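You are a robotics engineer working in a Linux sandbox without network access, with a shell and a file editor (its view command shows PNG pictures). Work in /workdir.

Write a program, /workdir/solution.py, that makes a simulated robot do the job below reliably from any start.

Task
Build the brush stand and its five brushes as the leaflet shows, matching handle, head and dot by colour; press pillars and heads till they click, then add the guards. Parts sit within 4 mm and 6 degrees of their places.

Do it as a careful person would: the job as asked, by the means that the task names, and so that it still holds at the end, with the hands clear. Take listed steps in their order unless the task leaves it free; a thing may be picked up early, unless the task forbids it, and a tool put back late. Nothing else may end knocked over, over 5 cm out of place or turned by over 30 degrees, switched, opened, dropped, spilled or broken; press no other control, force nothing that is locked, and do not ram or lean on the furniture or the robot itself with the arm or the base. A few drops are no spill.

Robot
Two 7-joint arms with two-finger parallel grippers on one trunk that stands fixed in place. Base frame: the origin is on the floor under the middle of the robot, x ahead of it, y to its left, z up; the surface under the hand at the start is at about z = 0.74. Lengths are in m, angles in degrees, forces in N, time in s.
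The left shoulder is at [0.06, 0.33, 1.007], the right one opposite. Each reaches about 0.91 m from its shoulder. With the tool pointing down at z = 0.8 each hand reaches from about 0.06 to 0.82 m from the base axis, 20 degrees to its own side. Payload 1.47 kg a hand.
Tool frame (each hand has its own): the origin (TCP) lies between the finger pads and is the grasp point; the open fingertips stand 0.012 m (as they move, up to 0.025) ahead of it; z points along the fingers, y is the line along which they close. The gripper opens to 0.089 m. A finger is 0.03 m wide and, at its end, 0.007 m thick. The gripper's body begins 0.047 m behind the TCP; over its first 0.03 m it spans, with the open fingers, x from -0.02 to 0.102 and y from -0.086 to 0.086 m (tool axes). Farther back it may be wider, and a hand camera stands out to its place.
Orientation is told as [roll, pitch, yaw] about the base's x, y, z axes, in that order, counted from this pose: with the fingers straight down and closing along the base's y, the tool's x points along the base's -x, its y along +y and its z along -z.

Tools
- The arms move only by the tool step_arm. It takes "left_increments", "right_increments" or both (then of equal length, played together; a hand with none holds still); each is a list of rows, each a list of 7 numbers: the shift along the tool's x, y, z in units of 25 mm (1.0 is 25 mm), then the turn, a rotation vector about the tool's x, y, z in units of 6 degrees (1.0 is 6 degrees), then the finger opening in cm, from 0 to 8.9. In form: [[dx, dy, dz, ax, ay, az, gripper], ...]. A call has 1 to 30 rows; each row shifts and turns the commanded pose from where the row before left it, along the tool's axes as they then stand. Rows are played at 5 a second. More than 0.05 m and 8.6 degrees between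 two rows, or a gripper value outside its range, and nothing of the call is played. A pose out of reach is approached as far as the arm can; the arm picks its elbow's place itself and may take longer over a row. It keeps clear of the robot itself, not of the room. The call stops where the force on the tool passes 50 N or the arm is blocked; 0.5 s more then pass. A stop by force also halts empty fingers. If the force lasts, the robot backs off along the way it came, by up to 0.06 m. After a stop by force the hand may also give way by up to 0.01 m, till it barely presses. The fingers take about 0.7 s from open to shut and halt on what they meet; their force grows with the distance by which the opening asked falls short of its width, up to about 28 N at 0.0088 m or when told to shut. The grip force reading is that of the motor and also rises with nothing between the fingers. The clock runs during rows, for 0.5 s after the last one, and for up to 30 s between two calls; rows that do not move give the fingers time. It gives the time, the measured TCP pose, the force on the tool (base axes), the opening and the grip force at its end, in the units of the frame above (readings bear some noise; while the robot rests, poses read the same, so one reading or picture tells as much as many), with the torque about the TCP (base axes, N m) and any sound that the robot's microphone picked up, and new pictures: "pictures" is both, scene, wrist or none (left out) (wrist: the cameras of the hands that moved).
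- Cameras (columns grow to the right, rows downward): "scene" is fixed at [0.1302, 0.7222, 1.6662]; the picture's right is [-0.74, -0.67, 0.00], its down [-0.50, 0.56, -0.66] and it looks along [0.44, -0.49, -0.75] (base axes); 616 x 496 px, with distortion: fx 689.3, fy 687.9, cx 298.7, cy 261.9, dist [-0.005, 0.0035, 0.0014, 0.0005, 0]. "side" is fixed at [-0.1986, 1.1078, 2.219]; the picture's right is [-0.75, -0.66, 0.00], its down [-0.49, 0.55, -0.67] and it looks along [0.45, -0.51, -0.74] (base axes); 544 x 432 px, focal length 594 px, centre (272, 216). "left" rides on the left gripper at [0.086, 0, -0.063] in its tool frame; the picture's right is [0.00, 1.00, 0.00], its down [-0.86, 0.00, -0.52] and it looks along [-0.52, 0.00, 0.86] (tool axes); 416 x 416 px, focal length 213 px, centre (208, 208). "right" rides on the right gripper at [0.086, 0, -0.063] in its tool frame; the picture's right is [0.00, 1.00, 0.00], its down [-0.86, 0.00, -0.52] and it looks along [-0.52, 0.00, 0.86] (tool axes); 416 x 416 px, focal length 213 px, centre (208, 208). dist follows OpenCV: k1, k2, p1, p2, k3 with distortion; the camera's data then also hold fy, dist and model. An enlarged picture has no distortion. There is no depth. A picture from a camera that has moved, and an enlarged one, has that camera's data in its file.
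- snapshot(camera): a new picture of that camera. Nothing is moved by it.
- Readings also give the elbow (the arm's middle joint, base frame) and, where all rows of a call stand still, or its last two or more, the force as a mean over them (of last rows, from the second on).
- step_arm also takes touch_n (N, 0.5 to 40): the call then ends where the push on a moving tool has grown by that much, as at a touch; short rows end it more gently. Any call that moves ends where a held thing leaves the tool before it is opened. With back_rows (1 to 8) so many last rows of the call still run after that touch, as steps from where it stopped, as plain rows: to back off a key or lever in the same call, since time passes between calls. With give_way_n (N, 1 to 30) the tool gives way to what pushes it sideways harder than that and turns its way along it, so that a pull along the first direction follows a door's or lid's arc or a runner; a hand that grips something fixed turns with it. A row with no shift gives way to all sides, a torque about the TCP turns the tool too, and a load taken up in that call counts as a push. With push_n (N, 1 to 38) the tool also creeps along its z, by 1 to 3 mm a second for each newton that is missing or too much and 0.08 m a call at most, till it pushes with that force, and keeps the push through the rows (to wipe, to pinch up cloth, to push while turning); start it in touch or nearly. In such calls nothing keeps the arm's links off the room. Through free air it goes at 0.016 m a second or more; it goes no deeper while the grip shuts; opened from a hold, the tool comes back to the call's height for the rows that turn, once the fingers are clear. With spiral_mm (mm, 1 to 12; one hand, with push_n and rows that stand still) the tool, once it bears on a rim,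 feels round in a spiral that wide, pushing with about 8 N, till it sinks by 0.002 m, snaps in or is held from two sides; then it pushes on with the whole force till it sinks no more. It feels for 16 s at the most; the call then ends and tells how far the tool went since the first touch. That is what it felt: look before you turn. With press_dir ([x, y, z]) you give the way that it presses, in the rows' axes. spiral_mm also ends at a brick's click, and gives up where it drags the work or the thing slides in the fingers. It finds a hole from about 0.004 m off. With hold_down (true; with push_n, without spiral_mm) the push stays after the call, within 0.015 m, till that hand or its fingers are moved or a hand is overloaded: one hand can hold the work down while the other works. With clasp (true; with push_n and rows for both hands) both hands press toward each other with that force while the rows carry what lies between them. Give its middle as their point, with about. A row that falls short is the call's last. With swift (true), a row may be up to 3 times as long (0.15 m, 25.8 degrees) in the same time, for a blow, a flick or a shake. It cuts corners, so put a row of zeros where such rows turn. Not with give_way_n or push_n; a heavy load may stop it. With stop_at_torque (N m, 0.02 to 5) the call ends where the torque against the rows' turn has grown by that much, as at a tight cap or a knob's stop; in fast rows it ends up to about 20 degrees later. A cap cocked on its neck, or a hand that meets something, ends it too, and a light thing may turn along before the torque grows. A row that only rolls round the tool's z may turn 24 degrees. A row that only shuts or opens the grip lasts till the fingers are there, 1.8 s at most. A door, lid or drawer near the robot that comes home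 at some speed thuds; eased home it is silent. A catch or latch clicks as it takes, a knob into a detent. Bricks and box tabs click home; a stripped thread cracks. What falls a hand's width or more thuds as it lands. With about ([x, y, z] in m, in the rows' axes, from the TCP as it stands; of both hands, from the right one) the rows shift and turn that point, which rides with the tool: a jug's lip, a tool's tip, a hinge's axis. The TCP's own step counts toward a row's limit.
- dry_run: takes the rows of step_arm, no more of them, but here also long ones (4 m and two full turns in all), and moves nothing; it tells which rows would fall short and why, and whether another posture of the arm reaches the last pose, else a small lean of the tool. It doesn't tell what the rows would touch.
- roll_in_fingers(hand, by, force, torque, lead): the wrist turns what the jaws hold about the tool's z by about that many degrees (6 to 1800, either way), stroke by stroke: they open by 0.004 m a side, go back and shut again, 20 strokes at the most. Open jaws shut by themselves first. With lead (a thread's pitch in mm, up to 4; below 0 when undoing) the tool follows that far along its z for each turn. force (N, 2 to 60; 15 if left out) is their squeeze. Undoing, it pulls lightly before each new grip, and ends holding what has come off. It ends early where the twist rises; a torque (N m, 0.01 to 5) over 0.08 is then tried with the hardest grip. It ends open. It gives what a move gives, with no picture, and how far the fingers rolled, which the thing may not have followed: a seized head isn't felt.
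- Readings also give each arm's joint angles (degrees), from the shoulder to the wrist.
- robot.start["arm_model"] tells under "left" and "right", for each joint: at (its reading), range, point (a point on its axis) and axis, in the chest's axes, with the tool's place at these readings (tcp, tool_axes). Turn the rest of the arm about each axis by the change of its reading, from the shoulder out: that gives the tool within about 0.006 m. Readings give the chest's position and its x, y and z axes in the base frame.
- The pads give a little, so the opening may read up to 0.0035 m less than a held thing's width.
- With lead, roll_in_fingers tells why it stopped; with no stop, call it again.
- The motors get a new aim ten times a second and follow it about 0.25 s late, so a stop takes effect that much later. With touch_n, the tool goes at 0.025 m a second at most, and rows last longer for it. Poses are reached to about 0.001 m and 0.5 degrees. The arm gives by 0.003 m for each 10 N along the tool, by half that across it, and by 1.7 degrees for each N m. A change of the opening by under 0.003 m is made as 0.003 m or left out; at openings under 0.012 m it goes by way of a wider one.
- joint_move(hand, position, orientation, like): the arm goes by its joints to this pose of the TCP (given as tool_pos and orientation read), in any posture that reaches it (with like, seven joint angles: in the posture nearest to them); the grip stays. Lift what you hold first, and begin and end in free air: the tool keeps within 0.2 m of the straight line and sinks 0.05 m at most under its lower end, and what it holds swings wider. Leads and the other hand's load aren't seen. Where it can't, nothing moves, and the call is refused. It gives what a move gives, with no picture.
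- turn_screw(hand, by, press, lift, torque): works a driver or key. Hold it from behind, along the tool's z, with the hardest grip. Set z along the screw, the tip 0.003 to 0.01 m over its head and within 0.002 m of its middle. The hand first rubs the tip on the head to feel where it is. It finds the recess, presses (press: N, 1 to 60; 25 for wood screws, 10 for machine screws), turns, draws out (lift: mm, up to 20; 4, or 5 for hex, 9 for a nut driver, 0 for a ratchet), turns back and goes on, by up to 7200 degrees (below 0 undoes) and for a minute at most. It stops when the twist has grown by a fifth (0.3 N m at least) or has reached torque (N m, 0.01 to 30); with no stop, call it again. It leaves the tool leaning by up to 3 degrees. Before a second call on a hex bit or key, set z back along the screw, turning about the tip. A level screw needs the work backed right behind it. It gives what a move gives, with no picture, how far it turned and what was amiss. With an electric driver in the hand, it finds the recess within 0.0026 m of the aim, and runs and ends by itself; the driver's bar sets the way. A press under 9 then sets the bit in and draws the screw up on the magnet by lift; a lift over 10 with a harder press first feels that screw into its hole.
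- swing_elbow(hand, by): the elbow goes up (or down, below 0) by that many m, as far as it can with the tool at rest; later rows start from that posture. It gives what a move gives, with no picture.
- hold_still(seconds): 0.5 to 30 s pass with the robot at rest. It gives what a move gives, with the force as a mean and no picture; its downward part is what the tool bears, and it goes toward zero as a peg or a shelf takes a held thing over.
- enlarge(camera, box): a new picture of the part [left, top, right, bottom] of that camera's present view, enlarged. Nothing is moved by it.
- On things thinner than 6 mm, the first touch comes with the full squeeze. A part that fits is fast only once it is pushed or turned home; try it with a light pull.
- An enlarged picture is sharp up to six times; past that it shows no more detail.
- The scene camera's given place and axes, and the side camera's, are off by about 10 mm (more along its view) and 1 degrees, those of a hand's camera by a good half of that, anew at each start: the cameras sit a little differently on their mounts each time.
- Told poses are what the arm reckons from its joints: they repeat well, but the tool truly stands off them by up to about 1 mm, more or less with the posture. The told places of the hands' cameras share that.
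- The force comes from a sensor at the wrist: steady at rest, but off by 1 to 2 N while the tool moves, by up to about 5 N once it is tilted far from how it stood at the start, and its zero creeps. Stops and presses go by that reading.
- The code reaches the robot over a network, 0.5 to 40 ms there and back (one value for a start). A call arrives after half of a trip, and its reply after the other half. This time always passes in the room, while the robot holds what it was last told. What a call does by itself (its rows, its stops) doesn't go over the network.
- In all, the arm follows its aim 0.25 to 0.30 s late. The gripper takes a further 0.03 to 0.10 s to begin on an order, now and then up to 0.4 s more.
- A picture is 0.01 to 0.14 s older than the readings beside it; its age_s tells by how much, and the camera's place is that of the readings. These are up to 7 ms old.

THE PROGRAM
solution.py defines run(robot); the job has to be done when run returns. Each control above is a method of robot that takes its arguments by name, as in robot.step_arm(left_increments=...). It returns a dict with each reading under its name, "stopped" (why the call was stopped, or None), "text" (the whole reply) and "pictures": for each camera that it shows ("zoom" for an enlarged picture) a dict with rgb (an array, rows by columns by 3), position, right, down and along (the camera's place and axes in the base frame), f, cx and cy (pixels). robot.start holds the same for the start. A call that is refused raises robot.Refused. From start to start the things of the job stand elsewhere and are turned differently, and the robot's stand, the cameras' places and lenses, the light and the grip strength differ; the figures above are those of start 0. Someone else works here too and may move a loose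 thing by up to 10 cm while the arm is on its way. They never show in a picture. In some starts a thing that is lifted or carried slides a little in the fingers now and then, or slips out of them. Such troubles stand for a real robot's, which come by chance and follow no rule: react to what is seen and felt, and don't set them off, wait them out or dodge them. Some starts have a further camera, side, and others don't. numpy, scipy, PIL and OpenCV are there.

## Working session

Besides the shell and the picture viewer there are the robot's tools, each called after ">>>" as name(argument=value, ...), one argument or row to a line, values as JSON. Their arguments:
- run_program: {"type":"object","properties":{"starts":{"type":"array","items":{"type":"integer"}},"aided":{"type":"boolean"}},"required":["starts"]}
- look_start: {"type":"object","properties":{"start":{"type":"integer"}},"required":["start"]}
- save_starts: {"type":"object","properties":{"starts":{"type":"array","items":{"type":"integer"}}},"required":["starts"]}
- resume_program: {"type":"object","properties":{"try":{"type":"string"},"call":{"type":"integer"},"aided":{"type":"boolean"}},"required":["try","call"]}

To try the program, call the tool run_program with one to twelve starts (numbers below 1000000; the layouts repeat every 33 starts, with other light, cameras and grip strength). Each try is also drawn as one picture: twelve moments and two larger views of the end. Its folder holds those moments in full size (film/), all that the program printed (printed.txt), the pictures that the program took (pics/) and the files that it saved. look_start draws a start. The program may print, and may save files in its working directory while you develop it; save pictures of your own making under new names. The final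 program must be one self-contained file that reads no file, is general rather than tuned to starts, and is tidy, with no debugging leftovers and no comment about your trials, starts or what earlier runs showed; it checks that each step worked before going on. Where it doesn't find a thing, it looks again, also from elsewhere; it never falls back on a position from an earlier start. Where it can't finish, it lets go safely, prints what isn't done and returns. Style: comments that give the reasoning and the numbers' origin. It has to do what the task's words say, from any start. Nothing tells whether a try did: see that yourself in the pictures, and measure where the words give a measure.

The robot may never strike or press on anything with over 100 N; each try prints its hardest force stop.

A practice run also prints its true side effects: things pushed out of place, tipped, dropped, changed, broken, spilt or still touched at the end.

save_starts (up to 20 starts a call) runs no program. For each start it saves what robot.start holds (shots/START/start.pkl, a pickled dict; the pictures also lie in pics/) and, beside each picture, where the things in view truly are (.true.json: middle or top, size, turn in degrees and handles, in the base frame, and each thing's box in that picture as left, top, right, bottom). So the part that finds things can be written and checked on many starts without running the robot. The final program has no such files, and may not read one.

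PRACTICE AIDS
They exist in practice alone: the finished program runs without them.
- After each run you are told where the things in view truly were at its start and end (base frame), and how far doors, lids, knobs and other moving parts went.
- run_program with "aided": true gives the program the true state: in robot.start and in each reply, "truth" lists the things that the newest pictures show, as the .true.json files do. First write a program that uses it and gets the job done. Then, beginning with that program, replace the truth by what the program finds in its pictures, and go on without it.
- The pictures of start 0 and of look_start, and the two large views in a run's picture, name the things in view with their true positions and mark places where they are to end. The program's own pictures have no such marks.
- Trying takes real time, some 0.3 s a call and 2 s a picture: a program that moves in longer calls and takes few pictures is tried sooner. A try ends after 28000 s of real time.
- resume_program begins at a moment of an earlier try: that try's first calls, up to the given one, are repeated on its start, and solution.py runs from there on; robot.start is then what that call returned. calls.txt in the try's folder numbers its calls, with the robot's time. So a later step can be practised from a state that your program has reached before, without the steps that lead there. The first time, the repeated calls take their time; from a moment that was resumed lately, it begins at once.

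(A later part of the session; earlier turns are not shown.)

View /workdir/tmp/a.png

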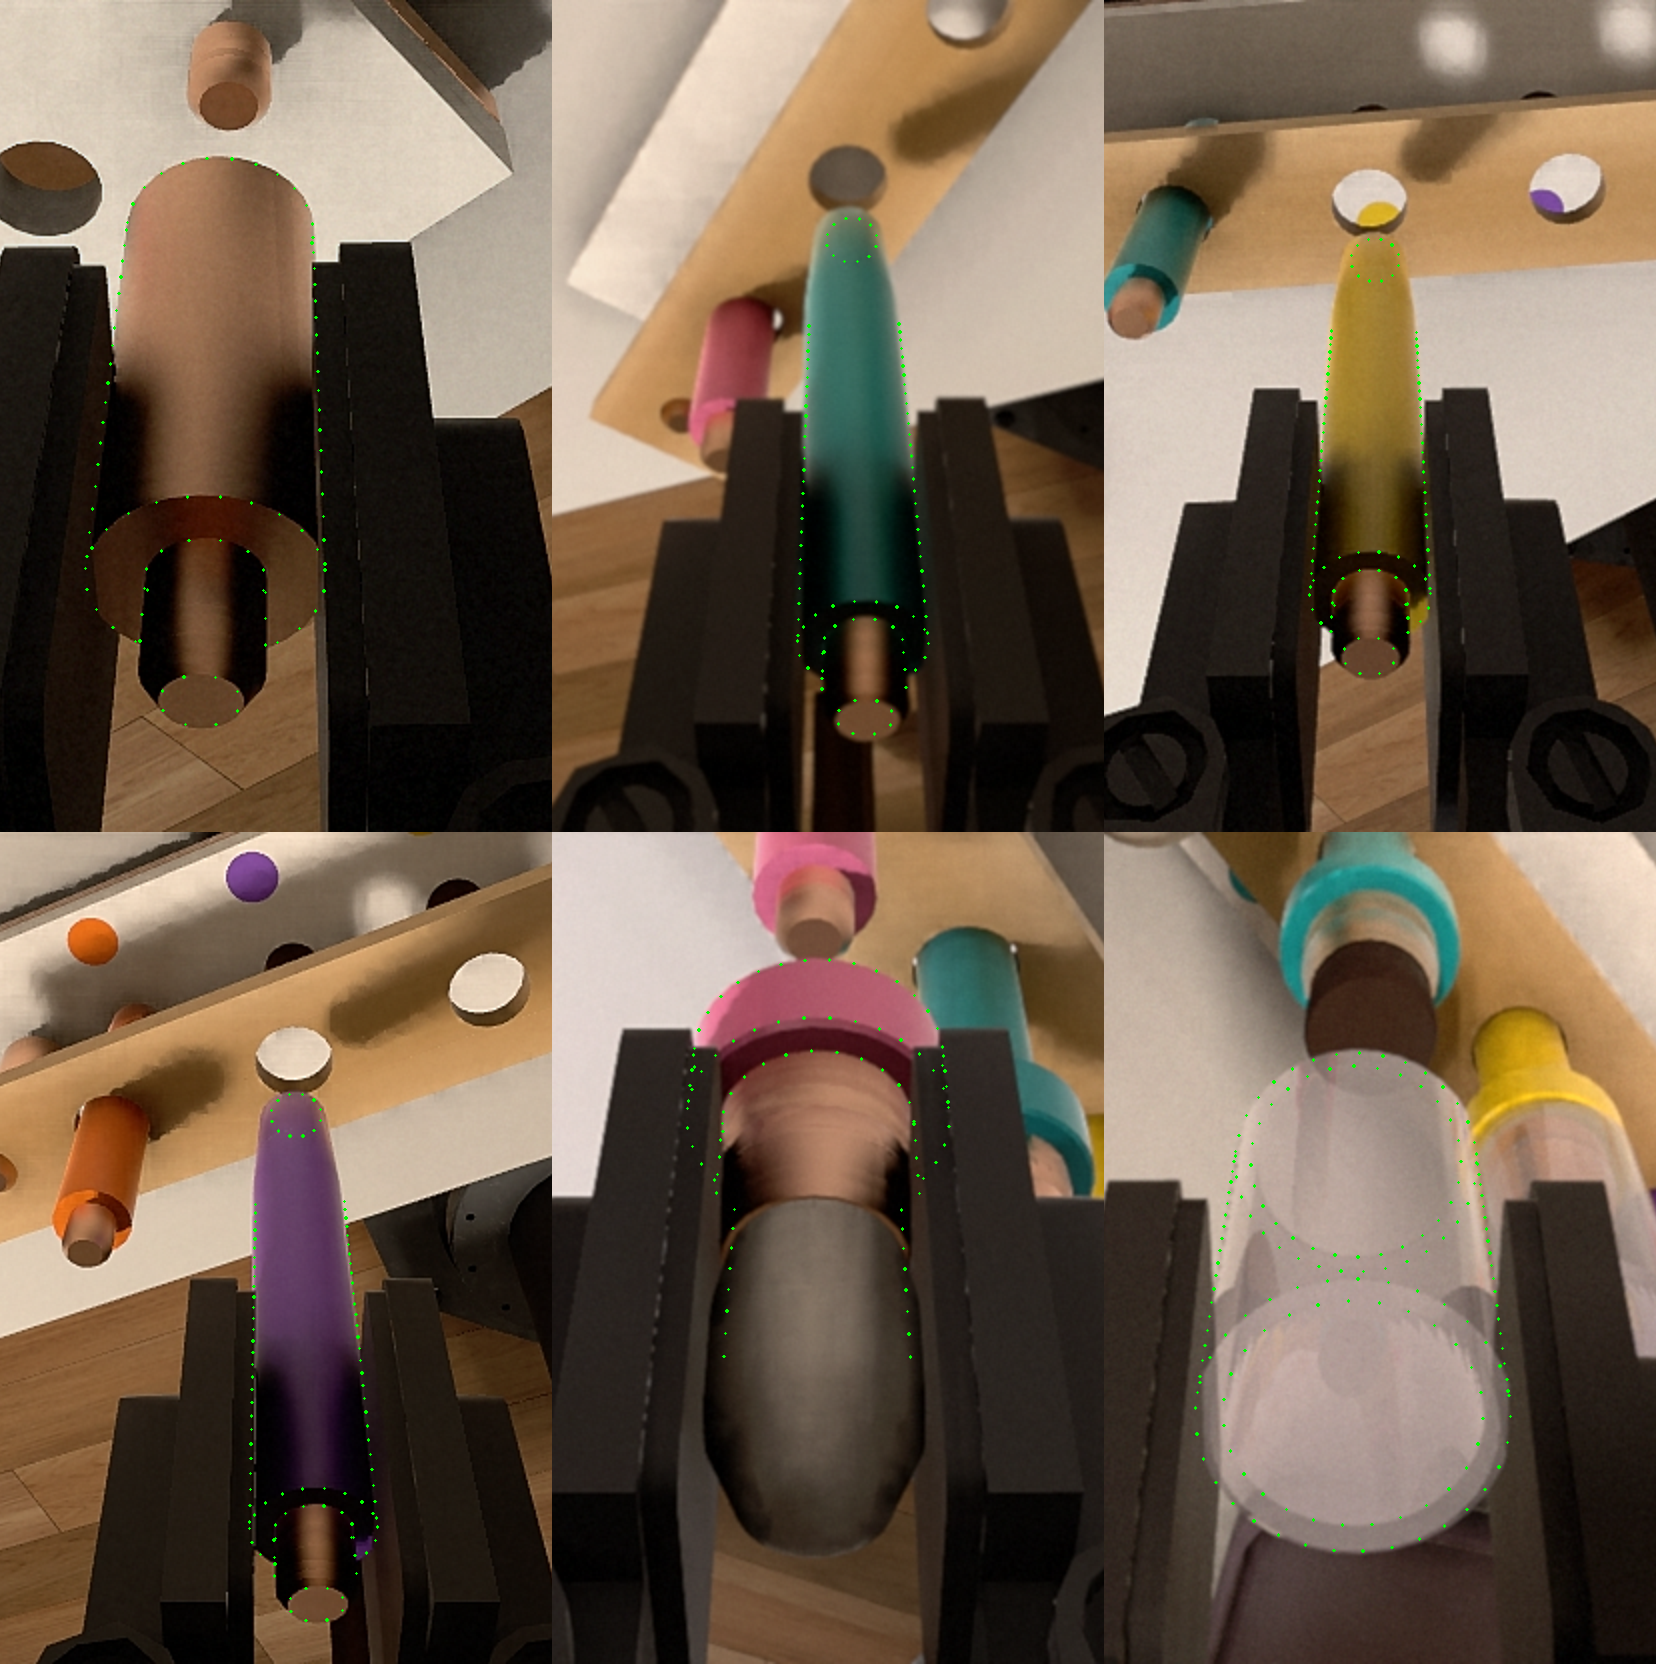

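```bash
cd /workdir && ls && cat dev.py && cat proto.py
```

```text
__pycache__
dev.py
lay.py
mont.py
pics
proto.py
runs
shots
solution.py
start0
t_acc.py
t_cal.py
t_hand.py
t_ov.py
t_prof.py
t_util.py
tmp
vis.py
import numpy as np, time, os, pickle
from scipy.spatial.transform import Rotation as Rot
R0=np.diag([-1.,1.,-1.])
def rpy2R(o): return Rot.from_euler('xyz',o,degrees=True).as_matrix()@R0
def R2rpy(R): return Rot.from_matrix(R@R0.T).as_euler('xyz',degrees=True)
def toolR(az,tilt=0):
    """camera side (tool x) points to azimuth az; fingers lean toward az by tilt"""
    a=np.radians(az);t=np.radians(tilt)
    u=np.array([np.cos(a),np.sin(a),0]);k=np.array([0,0,1.])
    x=np.cos(t)*u+np.sin(t)*k; z=np.sin(t)*u-np.cos(t)*k
    return np.c_[x,np.cross(z,x),z]
class Bot:
    def __init__(s,robot):
        s.r=robot; s.last=robot.start; s.g={h:robot.start[h+'_grip_width']*100 for h in('left','right')}; s.n=0
    def pose(s,h): return np.array(s.last[h+'_tool_pos']),rpy2R(s.last[h+'_orientation'])
    def rows(s,h,way,step=0.04,turn=8.0):
        p,R=s.pose(h); rows=[]
        for q,Q,g in way:
            q=np.array(q,float); Q=R if Q is None else Q
            if g is not None: s.g[h]=g
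            rv=Rot.from_matrix(R.T@Q).as_rotvec()
            n=max(1,int(np.ceil(max(np.linalg.norm(q-p)/step,np.degrees(np.linalg.norm(rv))/turn))))
            d=(q-p)/n; dR=Rot.from_rotvec(rv/n).as_matrix()
            for i in range(n):
                rows.append([*(R.T@d/0.025),*(np.degrees(rv)/n/6),min(8.9,s.g[h])]); R=R@dR
            p=q
        return [[float(v) for v in r] for r in rows]
    def go(s,h,way,step=0.04,turn=8.0,**kw):
        rows=s.rows(h,way,step,turn)
        for i in range(0,len(rows),30):
            s.call('step_arm',h,**{h+'_increments':rows[i:i+30]},**kw)
            if s.last['stopped']: break
        return s.last
    def call(s,name,h,**kw):
        t=time.time()
        r=getattr(s.r,name)(**kw); s.last=r
        extra=[l for l in r['text'].split('\n') if not l.startswith(('left_','right_','chest','time_s','left joints','right joints','stopped'))]
        print(name,h,'t',r['time_s'],'pos',r[h+'_tool_pos'],r[h+'_orientation'],'F',r[h+'_wrist_force'],'w',r[h+'_grip_width'],r[h+'_gripper_force'],'q',np.round(r[h+'_joint angles']).astype(int),r['stopped'],extra,'real %.1f'%(time.time()-t))
        return r
    def jm(s,h,p,R,like=None):
        kw={} if like is None else {'like':list(map(float,like))}
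        return s.call('joint_move',h,hand=h,position=[float(v) for v in p],orientation=[float(v) for v in R2rpy(R)],**kw)
    def grip(s,h,g,**kw):
        s.g[h]=g
        return s.call('step_arm',h,**{h+'_increments':[[0,0,0,0,0,0,g]]},**kw)
    def save(s,p,name,h=None):
        from PIL import Image
        Image.fromarray(p['rgb']).save(name+'.png')
        d={k:v for k,v in p.items()}
        d['last']={k:v for k,v in s.last.items() if k not in('pictures','text')}
        pickle.dump(d,open(name+'.pkl','wb'))
    def snap(s,c,name):
        r=s.r.snapshot(camera=c); s.save(r['pictures'][c],name); return r['pictures'][c]
    def zoom(s,c,box,name):
        r=s.r.enlarge(camera=c,box=[float(v) for v in box]); s.save(r['pictures']['zoom'],name); return r['pictures']['zoom']
def proj(p,X):
    d=np.array(X)-p['position']; z=d@p['along']
    return np.stack([p['f']*(d@p['right'])/z+p['cx'],p['f']*(d@p['down'])/z+p['cy']],-1)
def things(r,name): return [t for t in r['truth'] if name in t['name']]
def zoom_at(b,c,X,half,name):
    p,R=b.pose(c)
    cam={'position':p+R@np.array([.086,0,-.063]),'right':R@np.array([0,1,0.]),'down':R@np.array([-.855,0,-.519]),'along':R@np.array([-.519,0,.855]),'f':213.3,'cx':208,'cy':208}
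    u=proj(cam,X); h=max(35,half*213.3/((np.array(X)-cam['position'])@cam['along']))
    h=min(h,207);u=np.clip(u,h,416-h)
    return b.zoom(c,[u[0]-h,u[1]-h,u[0]+h,u[1]+h],name)
def scene_at(b,X,name,half=52):
    u=proj(b.r.start['pictures']['scene'],X)
    u=np.clip(u,[half,half*.8],[616-half,496-half*.8])
    return b.zoom('scene',[u[0]-half,u[1]-half*.8,u[0]+half,u[1]+half*.8],name)
CAM=np.array([.086,0,-.063])
def leanR(az,toward,t):
    a=np.radians(toward)
    return Rot.from_rotvec(np.radians(t)*np.array([np.sin(a),-np.cos(a),0])).as_matrix()@toolR(az)
import sys,os,pickle,time
sys.path.insert(0,'/workdir')
import numpy as np, cv2
from scipy.spatial.transform import Rotation as Rot
from dev import rpy2R,R2rpy,toolR,leanR,proj,CAM
from PIL import Image
LOG=None
def log(*a):
    global LOG
    if LOG is None: LOG=open('log.txt','w')
    print(*a,file=LOG,flush=True)
UP=np.array([0,0,1.])
SH={'left':np.array([.06,.33,1.007]),'right':np.array([.06,-.33,1.007])}
def unit(a): return np.array([np.cos(np.radians(a)),np.sin(np.radians(a)),0])
def wrap(a,p=360): return (a+p/2)%p-p/2
def rect(c,a,l,w): return np.array([(c+i*l/2*unit(a)+j*w/2*unit(a+90))[:2] for i,j in((1,1),(-1,1),(-1,-1),(1,-1))])
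def gap(A,B):
    g=-9
    for P,Q in((A,B),(B,A)):
        for i in range(4):
            e=P[(i+1)%4]-P[i];n=np.array([e[1],-e[0]])/np.linalg.norm(e)
            g=max(g,((Q-P[i])@n).min())
    return g
class Arm:
    def __init__(s,robot,h):
        s.r=robot;s.h=h;s.take(robot.start);s.opening=min(.089,s.width);s.n=0
    def take(s,r):
        h=s.h;s.last=r
        s.pos=np.array(r[h+'_tool_pos']);s.rot=rpy2R(r[h+'_orientation']);s.force=np.array(r[h+'_wrist_force']);s.width=r[h+'_grip_width']
        return r
    def note(s,name,r):
        h=s.h
        extra=[l for l in r['text'].split('\n') if not l.startswith(('left_','right_','chest','time_s','left joints','right joints','stopped','stops so'))]
        log(name,h[0],r['time_s'],r[h+'_tool_pos'],r[h+'_orientation'],'F',r[h+'_wrist_force'],'w',r[h+'_grip_width'],r[h+'_gripper_force'],r['stopped'] or '',extra or '')
    def reach(s,p,R):
        z=R[:,2];d=p-.247*z-SH[s.h];a=d@z;return np.hypot(a,np.linalg.norm(d-a*z)-.076)
    def radial(s,p): return np.degrees(np.arctan2(p[1]-SH[s.h][1],p[0]-SH[s.h][0]))
    def move(s,*way,step=.04,loaded=False,**kw):
        p,R=s.aim if loaded else (s.pos,s.rot);rows=[]
        for q,Q in way:
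            rv=Rot.from_matrix(R.T@Q).as_rotvec()
            n=max(1,int(np.ceil(max(np.linalg.norm(q-p)/step,np.degrees(np.linalg.norm(rv))/8))))
            dR=Rot.from_rotvec(rv/n).as_matrix()
            for i in range(n):
                rows.append([float(v) for v in(*(R.T@(q-p)/n/.025),*(np.degrees(rv)/n/6),s.opening*100)]);R=R@dR
            p=q
        s.aim=p,R
        for i in range(0,len(rows),30):
            r=s.take(s.r.step_arm(**{s.h+'_increments':rows[i:i+30]},**kw));s.note('move',r)
            if r['stopped']: break
        return r['stopped']
    def settle(s,p,R):
        for _ in range(3):
            if np.linalg.norm((s.pos-p)[:2])<.0005: break
            s.move((p,R))
    def grip(s,o):
        s.opening=o;r=s.take(s.r.step_arm(**{s.h+'_increments':[[0,0,0,0,0,0,o*100]]}));s.note('grip',r)
    def jm(s,p,R):
        r=s.take(s.r.joint_move(hand=s.h,position=list(map(float,p)),orientation=list(map(float,R2rpy(R))),like=[0,0,0,100,0,75,0]));s.note('jm',r)
    def look(s,X,half,name):
        if X is None: r=s.r.snapshot(camera=s.h);p=r['pictures'][s.h]
        else:
            R=s.rot;cam={'position':s.pos+R@CAM,'right':R@[0,1,0.],'down':R@[-.855,0,-.519],'along':R@[-.519,0,.855],'f':213.3,'cx':208,'cy':208}
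            u=proj(cam,X);h=min(207,max(35,half*213.3/((X-cam['position'])@cam['along'])));u=np.clip(u,h,416-h)
            r=s.r.enlarge(camera=s.h,box=[float(v) for v in(u[0]-h,u[1]-h,u[0]+h,u[1]+h)]);p=r['pictures']['zoom']
        d=dict(p);d['last']={k:v for k,v in s.last.items() if k not in('pictures','text','arm_model')};d['truth']=r.get('truth',[]);d['hand']=s.h
        pickle.dump(d,open(name+'.pkl','wb'));Image.fromarray(p['rgb']).save(name+'.png')
        log('LOOK',name,len(d['truth']))
        return d['truth']
    def press(s,limit,travel):
        p0,R=s.pos.copy(),s.rot.copy();s.aim=p0,R;out=unit(s.radial(p0))
        for i in range(24):
            dz=.003 if s.force[2]<34 else .002
            d=(p0-s.pos)*.6*[1,1,0]-out*dz*.18-dz*UP
            rv=Rot.from_matrix(R@s.rot.T).as_rotvec()*.6
            st=s.move((s.aim[0]+d,Rot.from_rotvec(rv).as_matrix()@s.aim[1]),loaded=True)
            if st: return 'stop'
            if 'snap' in s.last['text'] or s.force[2]>limit or p0[2]-s.pos[2]>travel: break
        ok='snap' in s.last['text']
        s.move((np.r_[p0[:2],s.pos[2]+.001],R),step=.015,loaded=True)
        return ok
def find(T,name,near=None):
    c=[t for t in T if name in t['name']]
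    if not c: return None
    return min(c,key=lambda t:np.linalg.norm(np.array(t['centre'])[:2]-near[:2])) if near is not None else c[0]
def P(t,z): return np.array([*t['centre'][:2],z])
def grasp(foot,R,tip,t):
    tipz=tip+.0075*np.tan(np.radians(t))
    return foot+UP*tipz-.025*R[:,2]
class Lost(Exception): pass
def run(robot):
    L,Rt=Arm(robot,'left'),Arm(robot,'right')
    def park(a): a.move((np.array([.45,.5 if a is L else -.5,1.03]),toolR(0)))
    for a,y in((L,.3),(Rt,-.25)): a.jm([.6,y,1.03],toolR(0,20))
    TL=L.look(None,0,'L_s');TR=Rt.look(None,0,'R_s')
    H=[t for t in TL if 'handle' in t['name']];G=[t for t in TR if 'guard' in t['name']]
    al=H[0]['yaw']+90;ar=G[0]['yaw']+90
    cl=np.mean([P(t,.75) for t in H],0)+.07*unit(al);cr=np.mean([P(t,.75) for t in G],0)-.02*unit(ar)
    TL=L.look(cl,.18,'L_t');TR=Rt.look(cr,.18,'R_t')
    mid=(cl+cr)/2
    park(L)
    R=toolR(0,20);Rt.move((np.array([mid[0]-.08,mid[1],1.05]),R))
    Rt.look(None,0,'R_gap');B=find(Rt.look(mid,.22,'R_gapz'),'base')
    c=P(B,.756)
    for a in(Rt,L):
        rad=a.radial(c)
        for k,(daz,dist,lean) in enumerate([(-80,.21,20),(0,.21,25),(80,.21,20),(0,.31,20)]):
            R=leanR(rad+daz,rad,lean)
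            ray=R@np.array([-np.sin(np.radians(13)),0,np.cos(np.radians(13))])
            a.move((c-dist*ray-R@CAM,R));B=find(a.look(c,.11,f'{a.h[0].upper()}_c{k}'),'base') or B
        if a is Rt: park(a)
    c=P(B,.756);yaw=B['yaw']
    TA,TB=rect(cl,al,.28,.28),rect(cr,ar,.28,.28)
    hull=cv2.convexHull(np.float32(np.vstack([TA,TB,rect(c,yaw,.226,.06)])))
    best=[]
    for x in np.arange(.45,.8,.01):
      for y in np.arange(c[1]-.12,c[1]+.12,.01):
        for b in range(0,180,10):
            q=np.array([x,y,.756])
            best.append((max([np.linalg.norm((q+k*.1*unit(b)-SH['left'])[:2]) for k in(-1,1)]+[np.linalg.norm((q+k*.074*unit(b)-SH['right'])[:2]) for k in(-1,1)]),x,y,b))
    for cost,x,y,b in sorted(best):
        q=np.array([x,y,.756]);Q=rect(q,b,.226,.06)
        if min(gap(Q,TA),gap(Q,TB))>.015 and all(cv2.pointPolygonTest(hull,tuple(map(float,p)),True)>=-0.001 for p in Q): break
    a=min((L,Rt),key=lambda a:np.linalg.norm(c-SH[a.h]))
    if a is Rt: park(L)
    turn=wrap(b-yaw,180);az=min((yaw+k*180 for k in(-2,-1,0,1,2)),key=lambda z:abs(z+turn/2-a.radial(c)))
    for t in range(0,30,2):
        R=toolR(az,t);g=c+UP*(-.011+.012*np.sin(np.radians(t)))-.02*R[:,2]
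        if max(a.reach(g,R),a.reach(g+.05*UP,R))<.637: break
    log('BASE',c,yaw,'->',q,b,a.h,az,t)
    a.opening=.089;a.move((g+.1*UP,R),(g+.05*UP,R));B=find(a.look(c,.12,'base_hover'),'base')
    g=g+P(B,.756)-c;c=P(B,.756)
    a.move((g+.03*UP,R));a.move((g,R),step=.01,touch_n=4);a.grip(0);a.look(c,.12,'base_grip')
    Z=Rot.from_euler('z',turn,degrees=True).as_matrix();g2=q+Z@(g-c)
    a.move((g+.02*UP,R));a.move((g2+.02*UP,Z@R),step=.02);a.look(q,.12,'base_over')
    a.move((g2-.003*UP,Z@R),step=.005,touch_n=8);a.grip(.085);a.move((g2+.12*UP,Z@R))
    B=find(a.look(q,.12,'base_done'),'base')
    for b_ in (a,L if a is Rt else Rt):
        c=P(B,.756);yaw=B['yaw'];spot=c+.018*unit(yaw+90);R=toolR(wrap(yaw,180))
        if b_.reach(spot+.05*UP,R)<.645:
            b_.opening=0;b_.move((spot+.12*UP,R),(spot+.04*UP,R));b_.move((spot+.015*UP,R),step=.003,touch_n=3);log('TOUCH',b_.h,b_.pos[2]-.756)
            b_.move((spot+.12*UP,R))
        park(b_)
    S={'B':B}
    def base(T):
        S['B']=find(T,'base') or S['B'];return P(S['B'],.756),S['B']['yaw']
    def transfer(a,tag,name,foot,local,seat,tip,width,height,carry,row,snap,over):
        c,yaw=base([]);dest=c+local*unit(yaw);dest[2]=seat
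        rad=a.radial(dest)
        if row is None: azs=[rad]
        else: azs=sorted([z for z in rad+np.arange(-80,81,5) if 20<=abs(wrap(z-yaw,180))<=40],key=lambda z:abs(z-rad))
        for t in range(0,32,2):
            R=toolR(a.radial(foot),t);Q=toolR(azs[0],t)
            if all(a.reach(grasp(p,r,tip,t)+dz*UP,r)<.637 for p,r,dz in((foot,R,0),(foot,R,carry-foot[2]),(dest,Q,0),(dest,Q,carry-seat))): break
        log('PART',tag,name,foot,dest,'tilt',t,'az',azs[0])
        a.opening=width+.016;g=grasp(foot,R,tip,t);hov=(height-tip+.015)*UP
        hi=max(g[2]+hov[2],carry+.025)
        a.move((np.r_[a.pos[:2],max(a.pos[2],hi)],a.rot),(np.r_[g[:2],hi],R),(g+hov,R))
        for k in range(3):
            T=a.look(foot+UP*height/2,max(.035,height*.6),f'{tag}_hover'+'x'*k);th=find(T,name,foot)
            if th is None and 'head' in name: break
            if th is None:
                a.move((np.r_[g[:2],1.0],R));th=find(a.look(None,0,f'{tag}_search'),name,foot)
                if th is None: raise Lost(tag)
            new=P(th,th['foot_top_z'][0]);d=np.linalg.norm(new-foot);foot=new;g=grasp(foot,R,tip,t)
            if d<.004: break
            log('MOVED',tag,th);a.move((np.r_[a.pos[:2],hi],R),(np.r_[g[:2],hi],R),(g+hov,R))
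        a.move((g+hov,R));a.move((g+.004*UP,R),step=.01,touch_n=4);a.move((g,R));a.grip(0)
        th=find(a.look(foot+UP*height/2,max(.035,height*.6),f'{tag}_grip'),name,foot)
        if abs(a.width-width)>.002: log('MISS',tag);a.grip(.04);a.move((np.r_[g[:2],hi],R));raise Lost(tag)
        hold=a.rot.T@(foot-a.pos);log('HOLD',hold,th)
        a.move((g+.025*UP,R));st=a.move((g+(carry-foot[2])*UP,R))
        g2=dest-Q@hold
        st=st or a.move((g2+(carry-seat)*UP,Q),(g2+(over+.02)*UP,Q))
        if st or a.width<width-.003:
            log('SLIPPED',tag);a.look(None,0,f'{tag}_slip');T=robot.snapshot(camera='scene')['truth'];log([t for t in T if name in t['name']]);raise Lost(tag)
        c2,yaw2=base(a.look(c+UP*(.04 if seat>.8 or 'handle' in name else 0),.13,f'{tag}_stand'))
        if np.linalg.norm(c2-c)>.003: log('BASEMOVED',c2,yaw2)
        dest=c2+local*unit(yaw2);dest[2]=seat
        now=a.pos+a.rot@hold
        a.look(dest+UP*(over-.01),.03,f'{tag}_target')
        th=find(a.look(now+UP*height/2,max(.03,height*.6),f'{tag}_over'),name,now)
        if th:
            off=np.array(th['centre'])-(now+UP*height/2);log('INHAND',tag,(a.rot.T@off*1000).round(1),th)
            if np.linalg.norm(off)>.002 and np.linalg.norm(off)<.03: log('SLID',tag);hold=hold+a.rot.T@off
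        g2=dest-Q@hold
        a.move((g2+(over+.003)*UP,Q));a.settle(g2+(over+.003)*UP,Q)
        a.move((g2-.003*UP,Q),step=.005,touch_n=3);log('DEPTH',tag,round((a.pos[2]-g2[2])*1000,1))
        if snap: r=a.press(45,.014);log('SNAP',tag,r,round((a.pos[2]-g2[2])*1000,1))
        a.grip(width+.007)
        a.move((np.r_[a.pos[:2],g2[2]+hov[2]+.005],Q))
        th=find(a.look(dest+UP*height/2,max(.035,height*.6),f'{tag}_done'),name,dest);log('DONE',tag,dest.round(4),th)
    def guarded(f,*a):
        try: f(*a)
        except Lost as e: print('lost',e)
    for i,th in enumerate([t for t in TL if 'pillar' in t['name']]):
        guarded(transfer,L,f'p{i}','pillar',P(th,.744),(-.1,.1)[i],.756,.016,.016,.045,.85,None,True,.009)
    def plate():
        a=L;th=find(TL,'plate');c0=P(th,.756);y0=wrap(th['yaw']+90,180)-90
        c,yaw=base([]);y1=wrap(yaw+90,180)-90
        for t in range(0,24,2):
            R=leanR(y0,y0+90,t);g=c0-.0195*R[:,2]+.002*UP*(t==0)*-1+ (-.002*UP*0)
            g=c0+.004*R[:,2]*(t>0)-.0235*R[:,2]+(-.0075*UP if t==0 else 0)
            Q=leanR(y1,y1+90,t);g2=c+.039*UP+Q@R.T@(g-c0)
            if max(a.reach(g,R),a.reach(g+.1*UP,R),a.reach(g2+.03*UP,Q))<.644: break
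        log('PLATE',c0,y0,y1,t)
        a.opening=.05;a.move((np.r_[a.pos[:2],.9],a.rot),(np.r_[g[:2],.9],R),(g+.07*UP,R))
        th=find(a.look(c0,.13,'pl_hover'),'plate');g=g+P(th,.756)-c0;c0=P(th,.756)
        a.opening=.044;a.move((g+.02*UP,R));a.move((g,R),step=.005,touch_n=3);a.grip(0);a.look(c0,.13,'pl_grip')
        hold=a.rot.T@(c0-a.pos)
        a.move((g+.1*UP,R));g2=c+.039*UP-Q@hold;side=-.045*unit(y1+90)
        st=a.move((np.r_[(g2+side)[:2],g[2]+.1],Q),(g2+side+.04*UP,Q))
        if st or a.width<.028:
            log('SLIPPED plate');a.look(None,0,'pl_slip');log([t for t in robot.snapshot(camera='scene')['truth'] if 'plate' in t['name']]);raise Lost('plate')
        c,yaw=base(a.look(c,.13,'pl_stand'));now=a.pos+a.rot@hold
        th=find(a.look(now,.13,'pl_over'),'plate');off=np.array(th['centre'])-now;log('INHAND plate',(a.rot.T@off*1000).round(1),th)
        if np.linalg.norm(off)>.002: log('SLID plate');hold=hold+a.rot.T@off
        Q=Rot.from_euler('z',wrap(yaw-th['yaw'],180),degrees=True).as_matrix()@a.rot;g2=c+.039*UP-Q@hold
        a.move((g2+.03*UP,Q),(g2+.013*UP,Q));a.settle(g2+.013*UP,Q);a.look(c+.04*UP,.13,'pl_above')
        a.move((g2-.003*UP,Q),step=.005,touch_n=3);log('DEPTH plate',round((a.pos[2]-g2[2])*1000,1))
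        a.grip(.042);a.move((a.pos+.08*UP,Q));log('DONE plate',c,yaw,find(a.look(c+.04*UP,.13,'pl_done'),'plate'))
    guarded(plate)
    cols=['pink','teal','yellow','purple','orange']
    def order(a):
        c,yaw=base([]);return sorted(range(5),key=lambda i:np.linalg.norm((c+(i-2)*.037*unit(yaw)-SH[a.h])[:2]))
    for i in order(L):
        guarded(transfer,L,f'h{i}',cols[i]+' brush handle',P(find(TL,cols[i]+' brush handle'),.744),(i-2)*.037,.748,.060,.0128,.088,.85,None,False,.05)
    L.move((L.pos+.05*UP,L.rot));park(L)
    for i in order(Rt):
        T=robot.snapshot(camera='scene')['truth']
        k=['teal','purple','orange','pink','yellow'].index(cols[i])
        foot=cr-.07*unit(ar)+(2-k)*.052*unit(ar+90);foot[2]=.744
        guarded(transfer,Rt,f'e{i}',cols[i]+{'pink':' blending','teal':' flat top'}.get(cols[i],' xx')+' brush head',foot,(i-2)*.037,.828,.0105,.0159,.046,.89,1,True,.008)
    for i,th in zip(order(Rt),sorted(G,key=lambda t:-t['centre'][1])):
        guarded(transfer,Rt,f'g{i}','guard',P(th,.744),(i-2)*.037,.8375,.026,.022,.041,.89,1,False,.037)
    c,yaw=base([])
    for k,daz in enumerate((90,-90)):
        R=toolR(wrap(yaw+daz),0)
        if abs(wrap(yaw+daz))<100:
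            Rt.move((Rt.pos*[1,1,0]+.97*UP,Rt.rot),(c*[1,1,0]+.97*UP,R));Rt.look(c+.08*UP,.12,f'end{k}')
    park(Rt)
```

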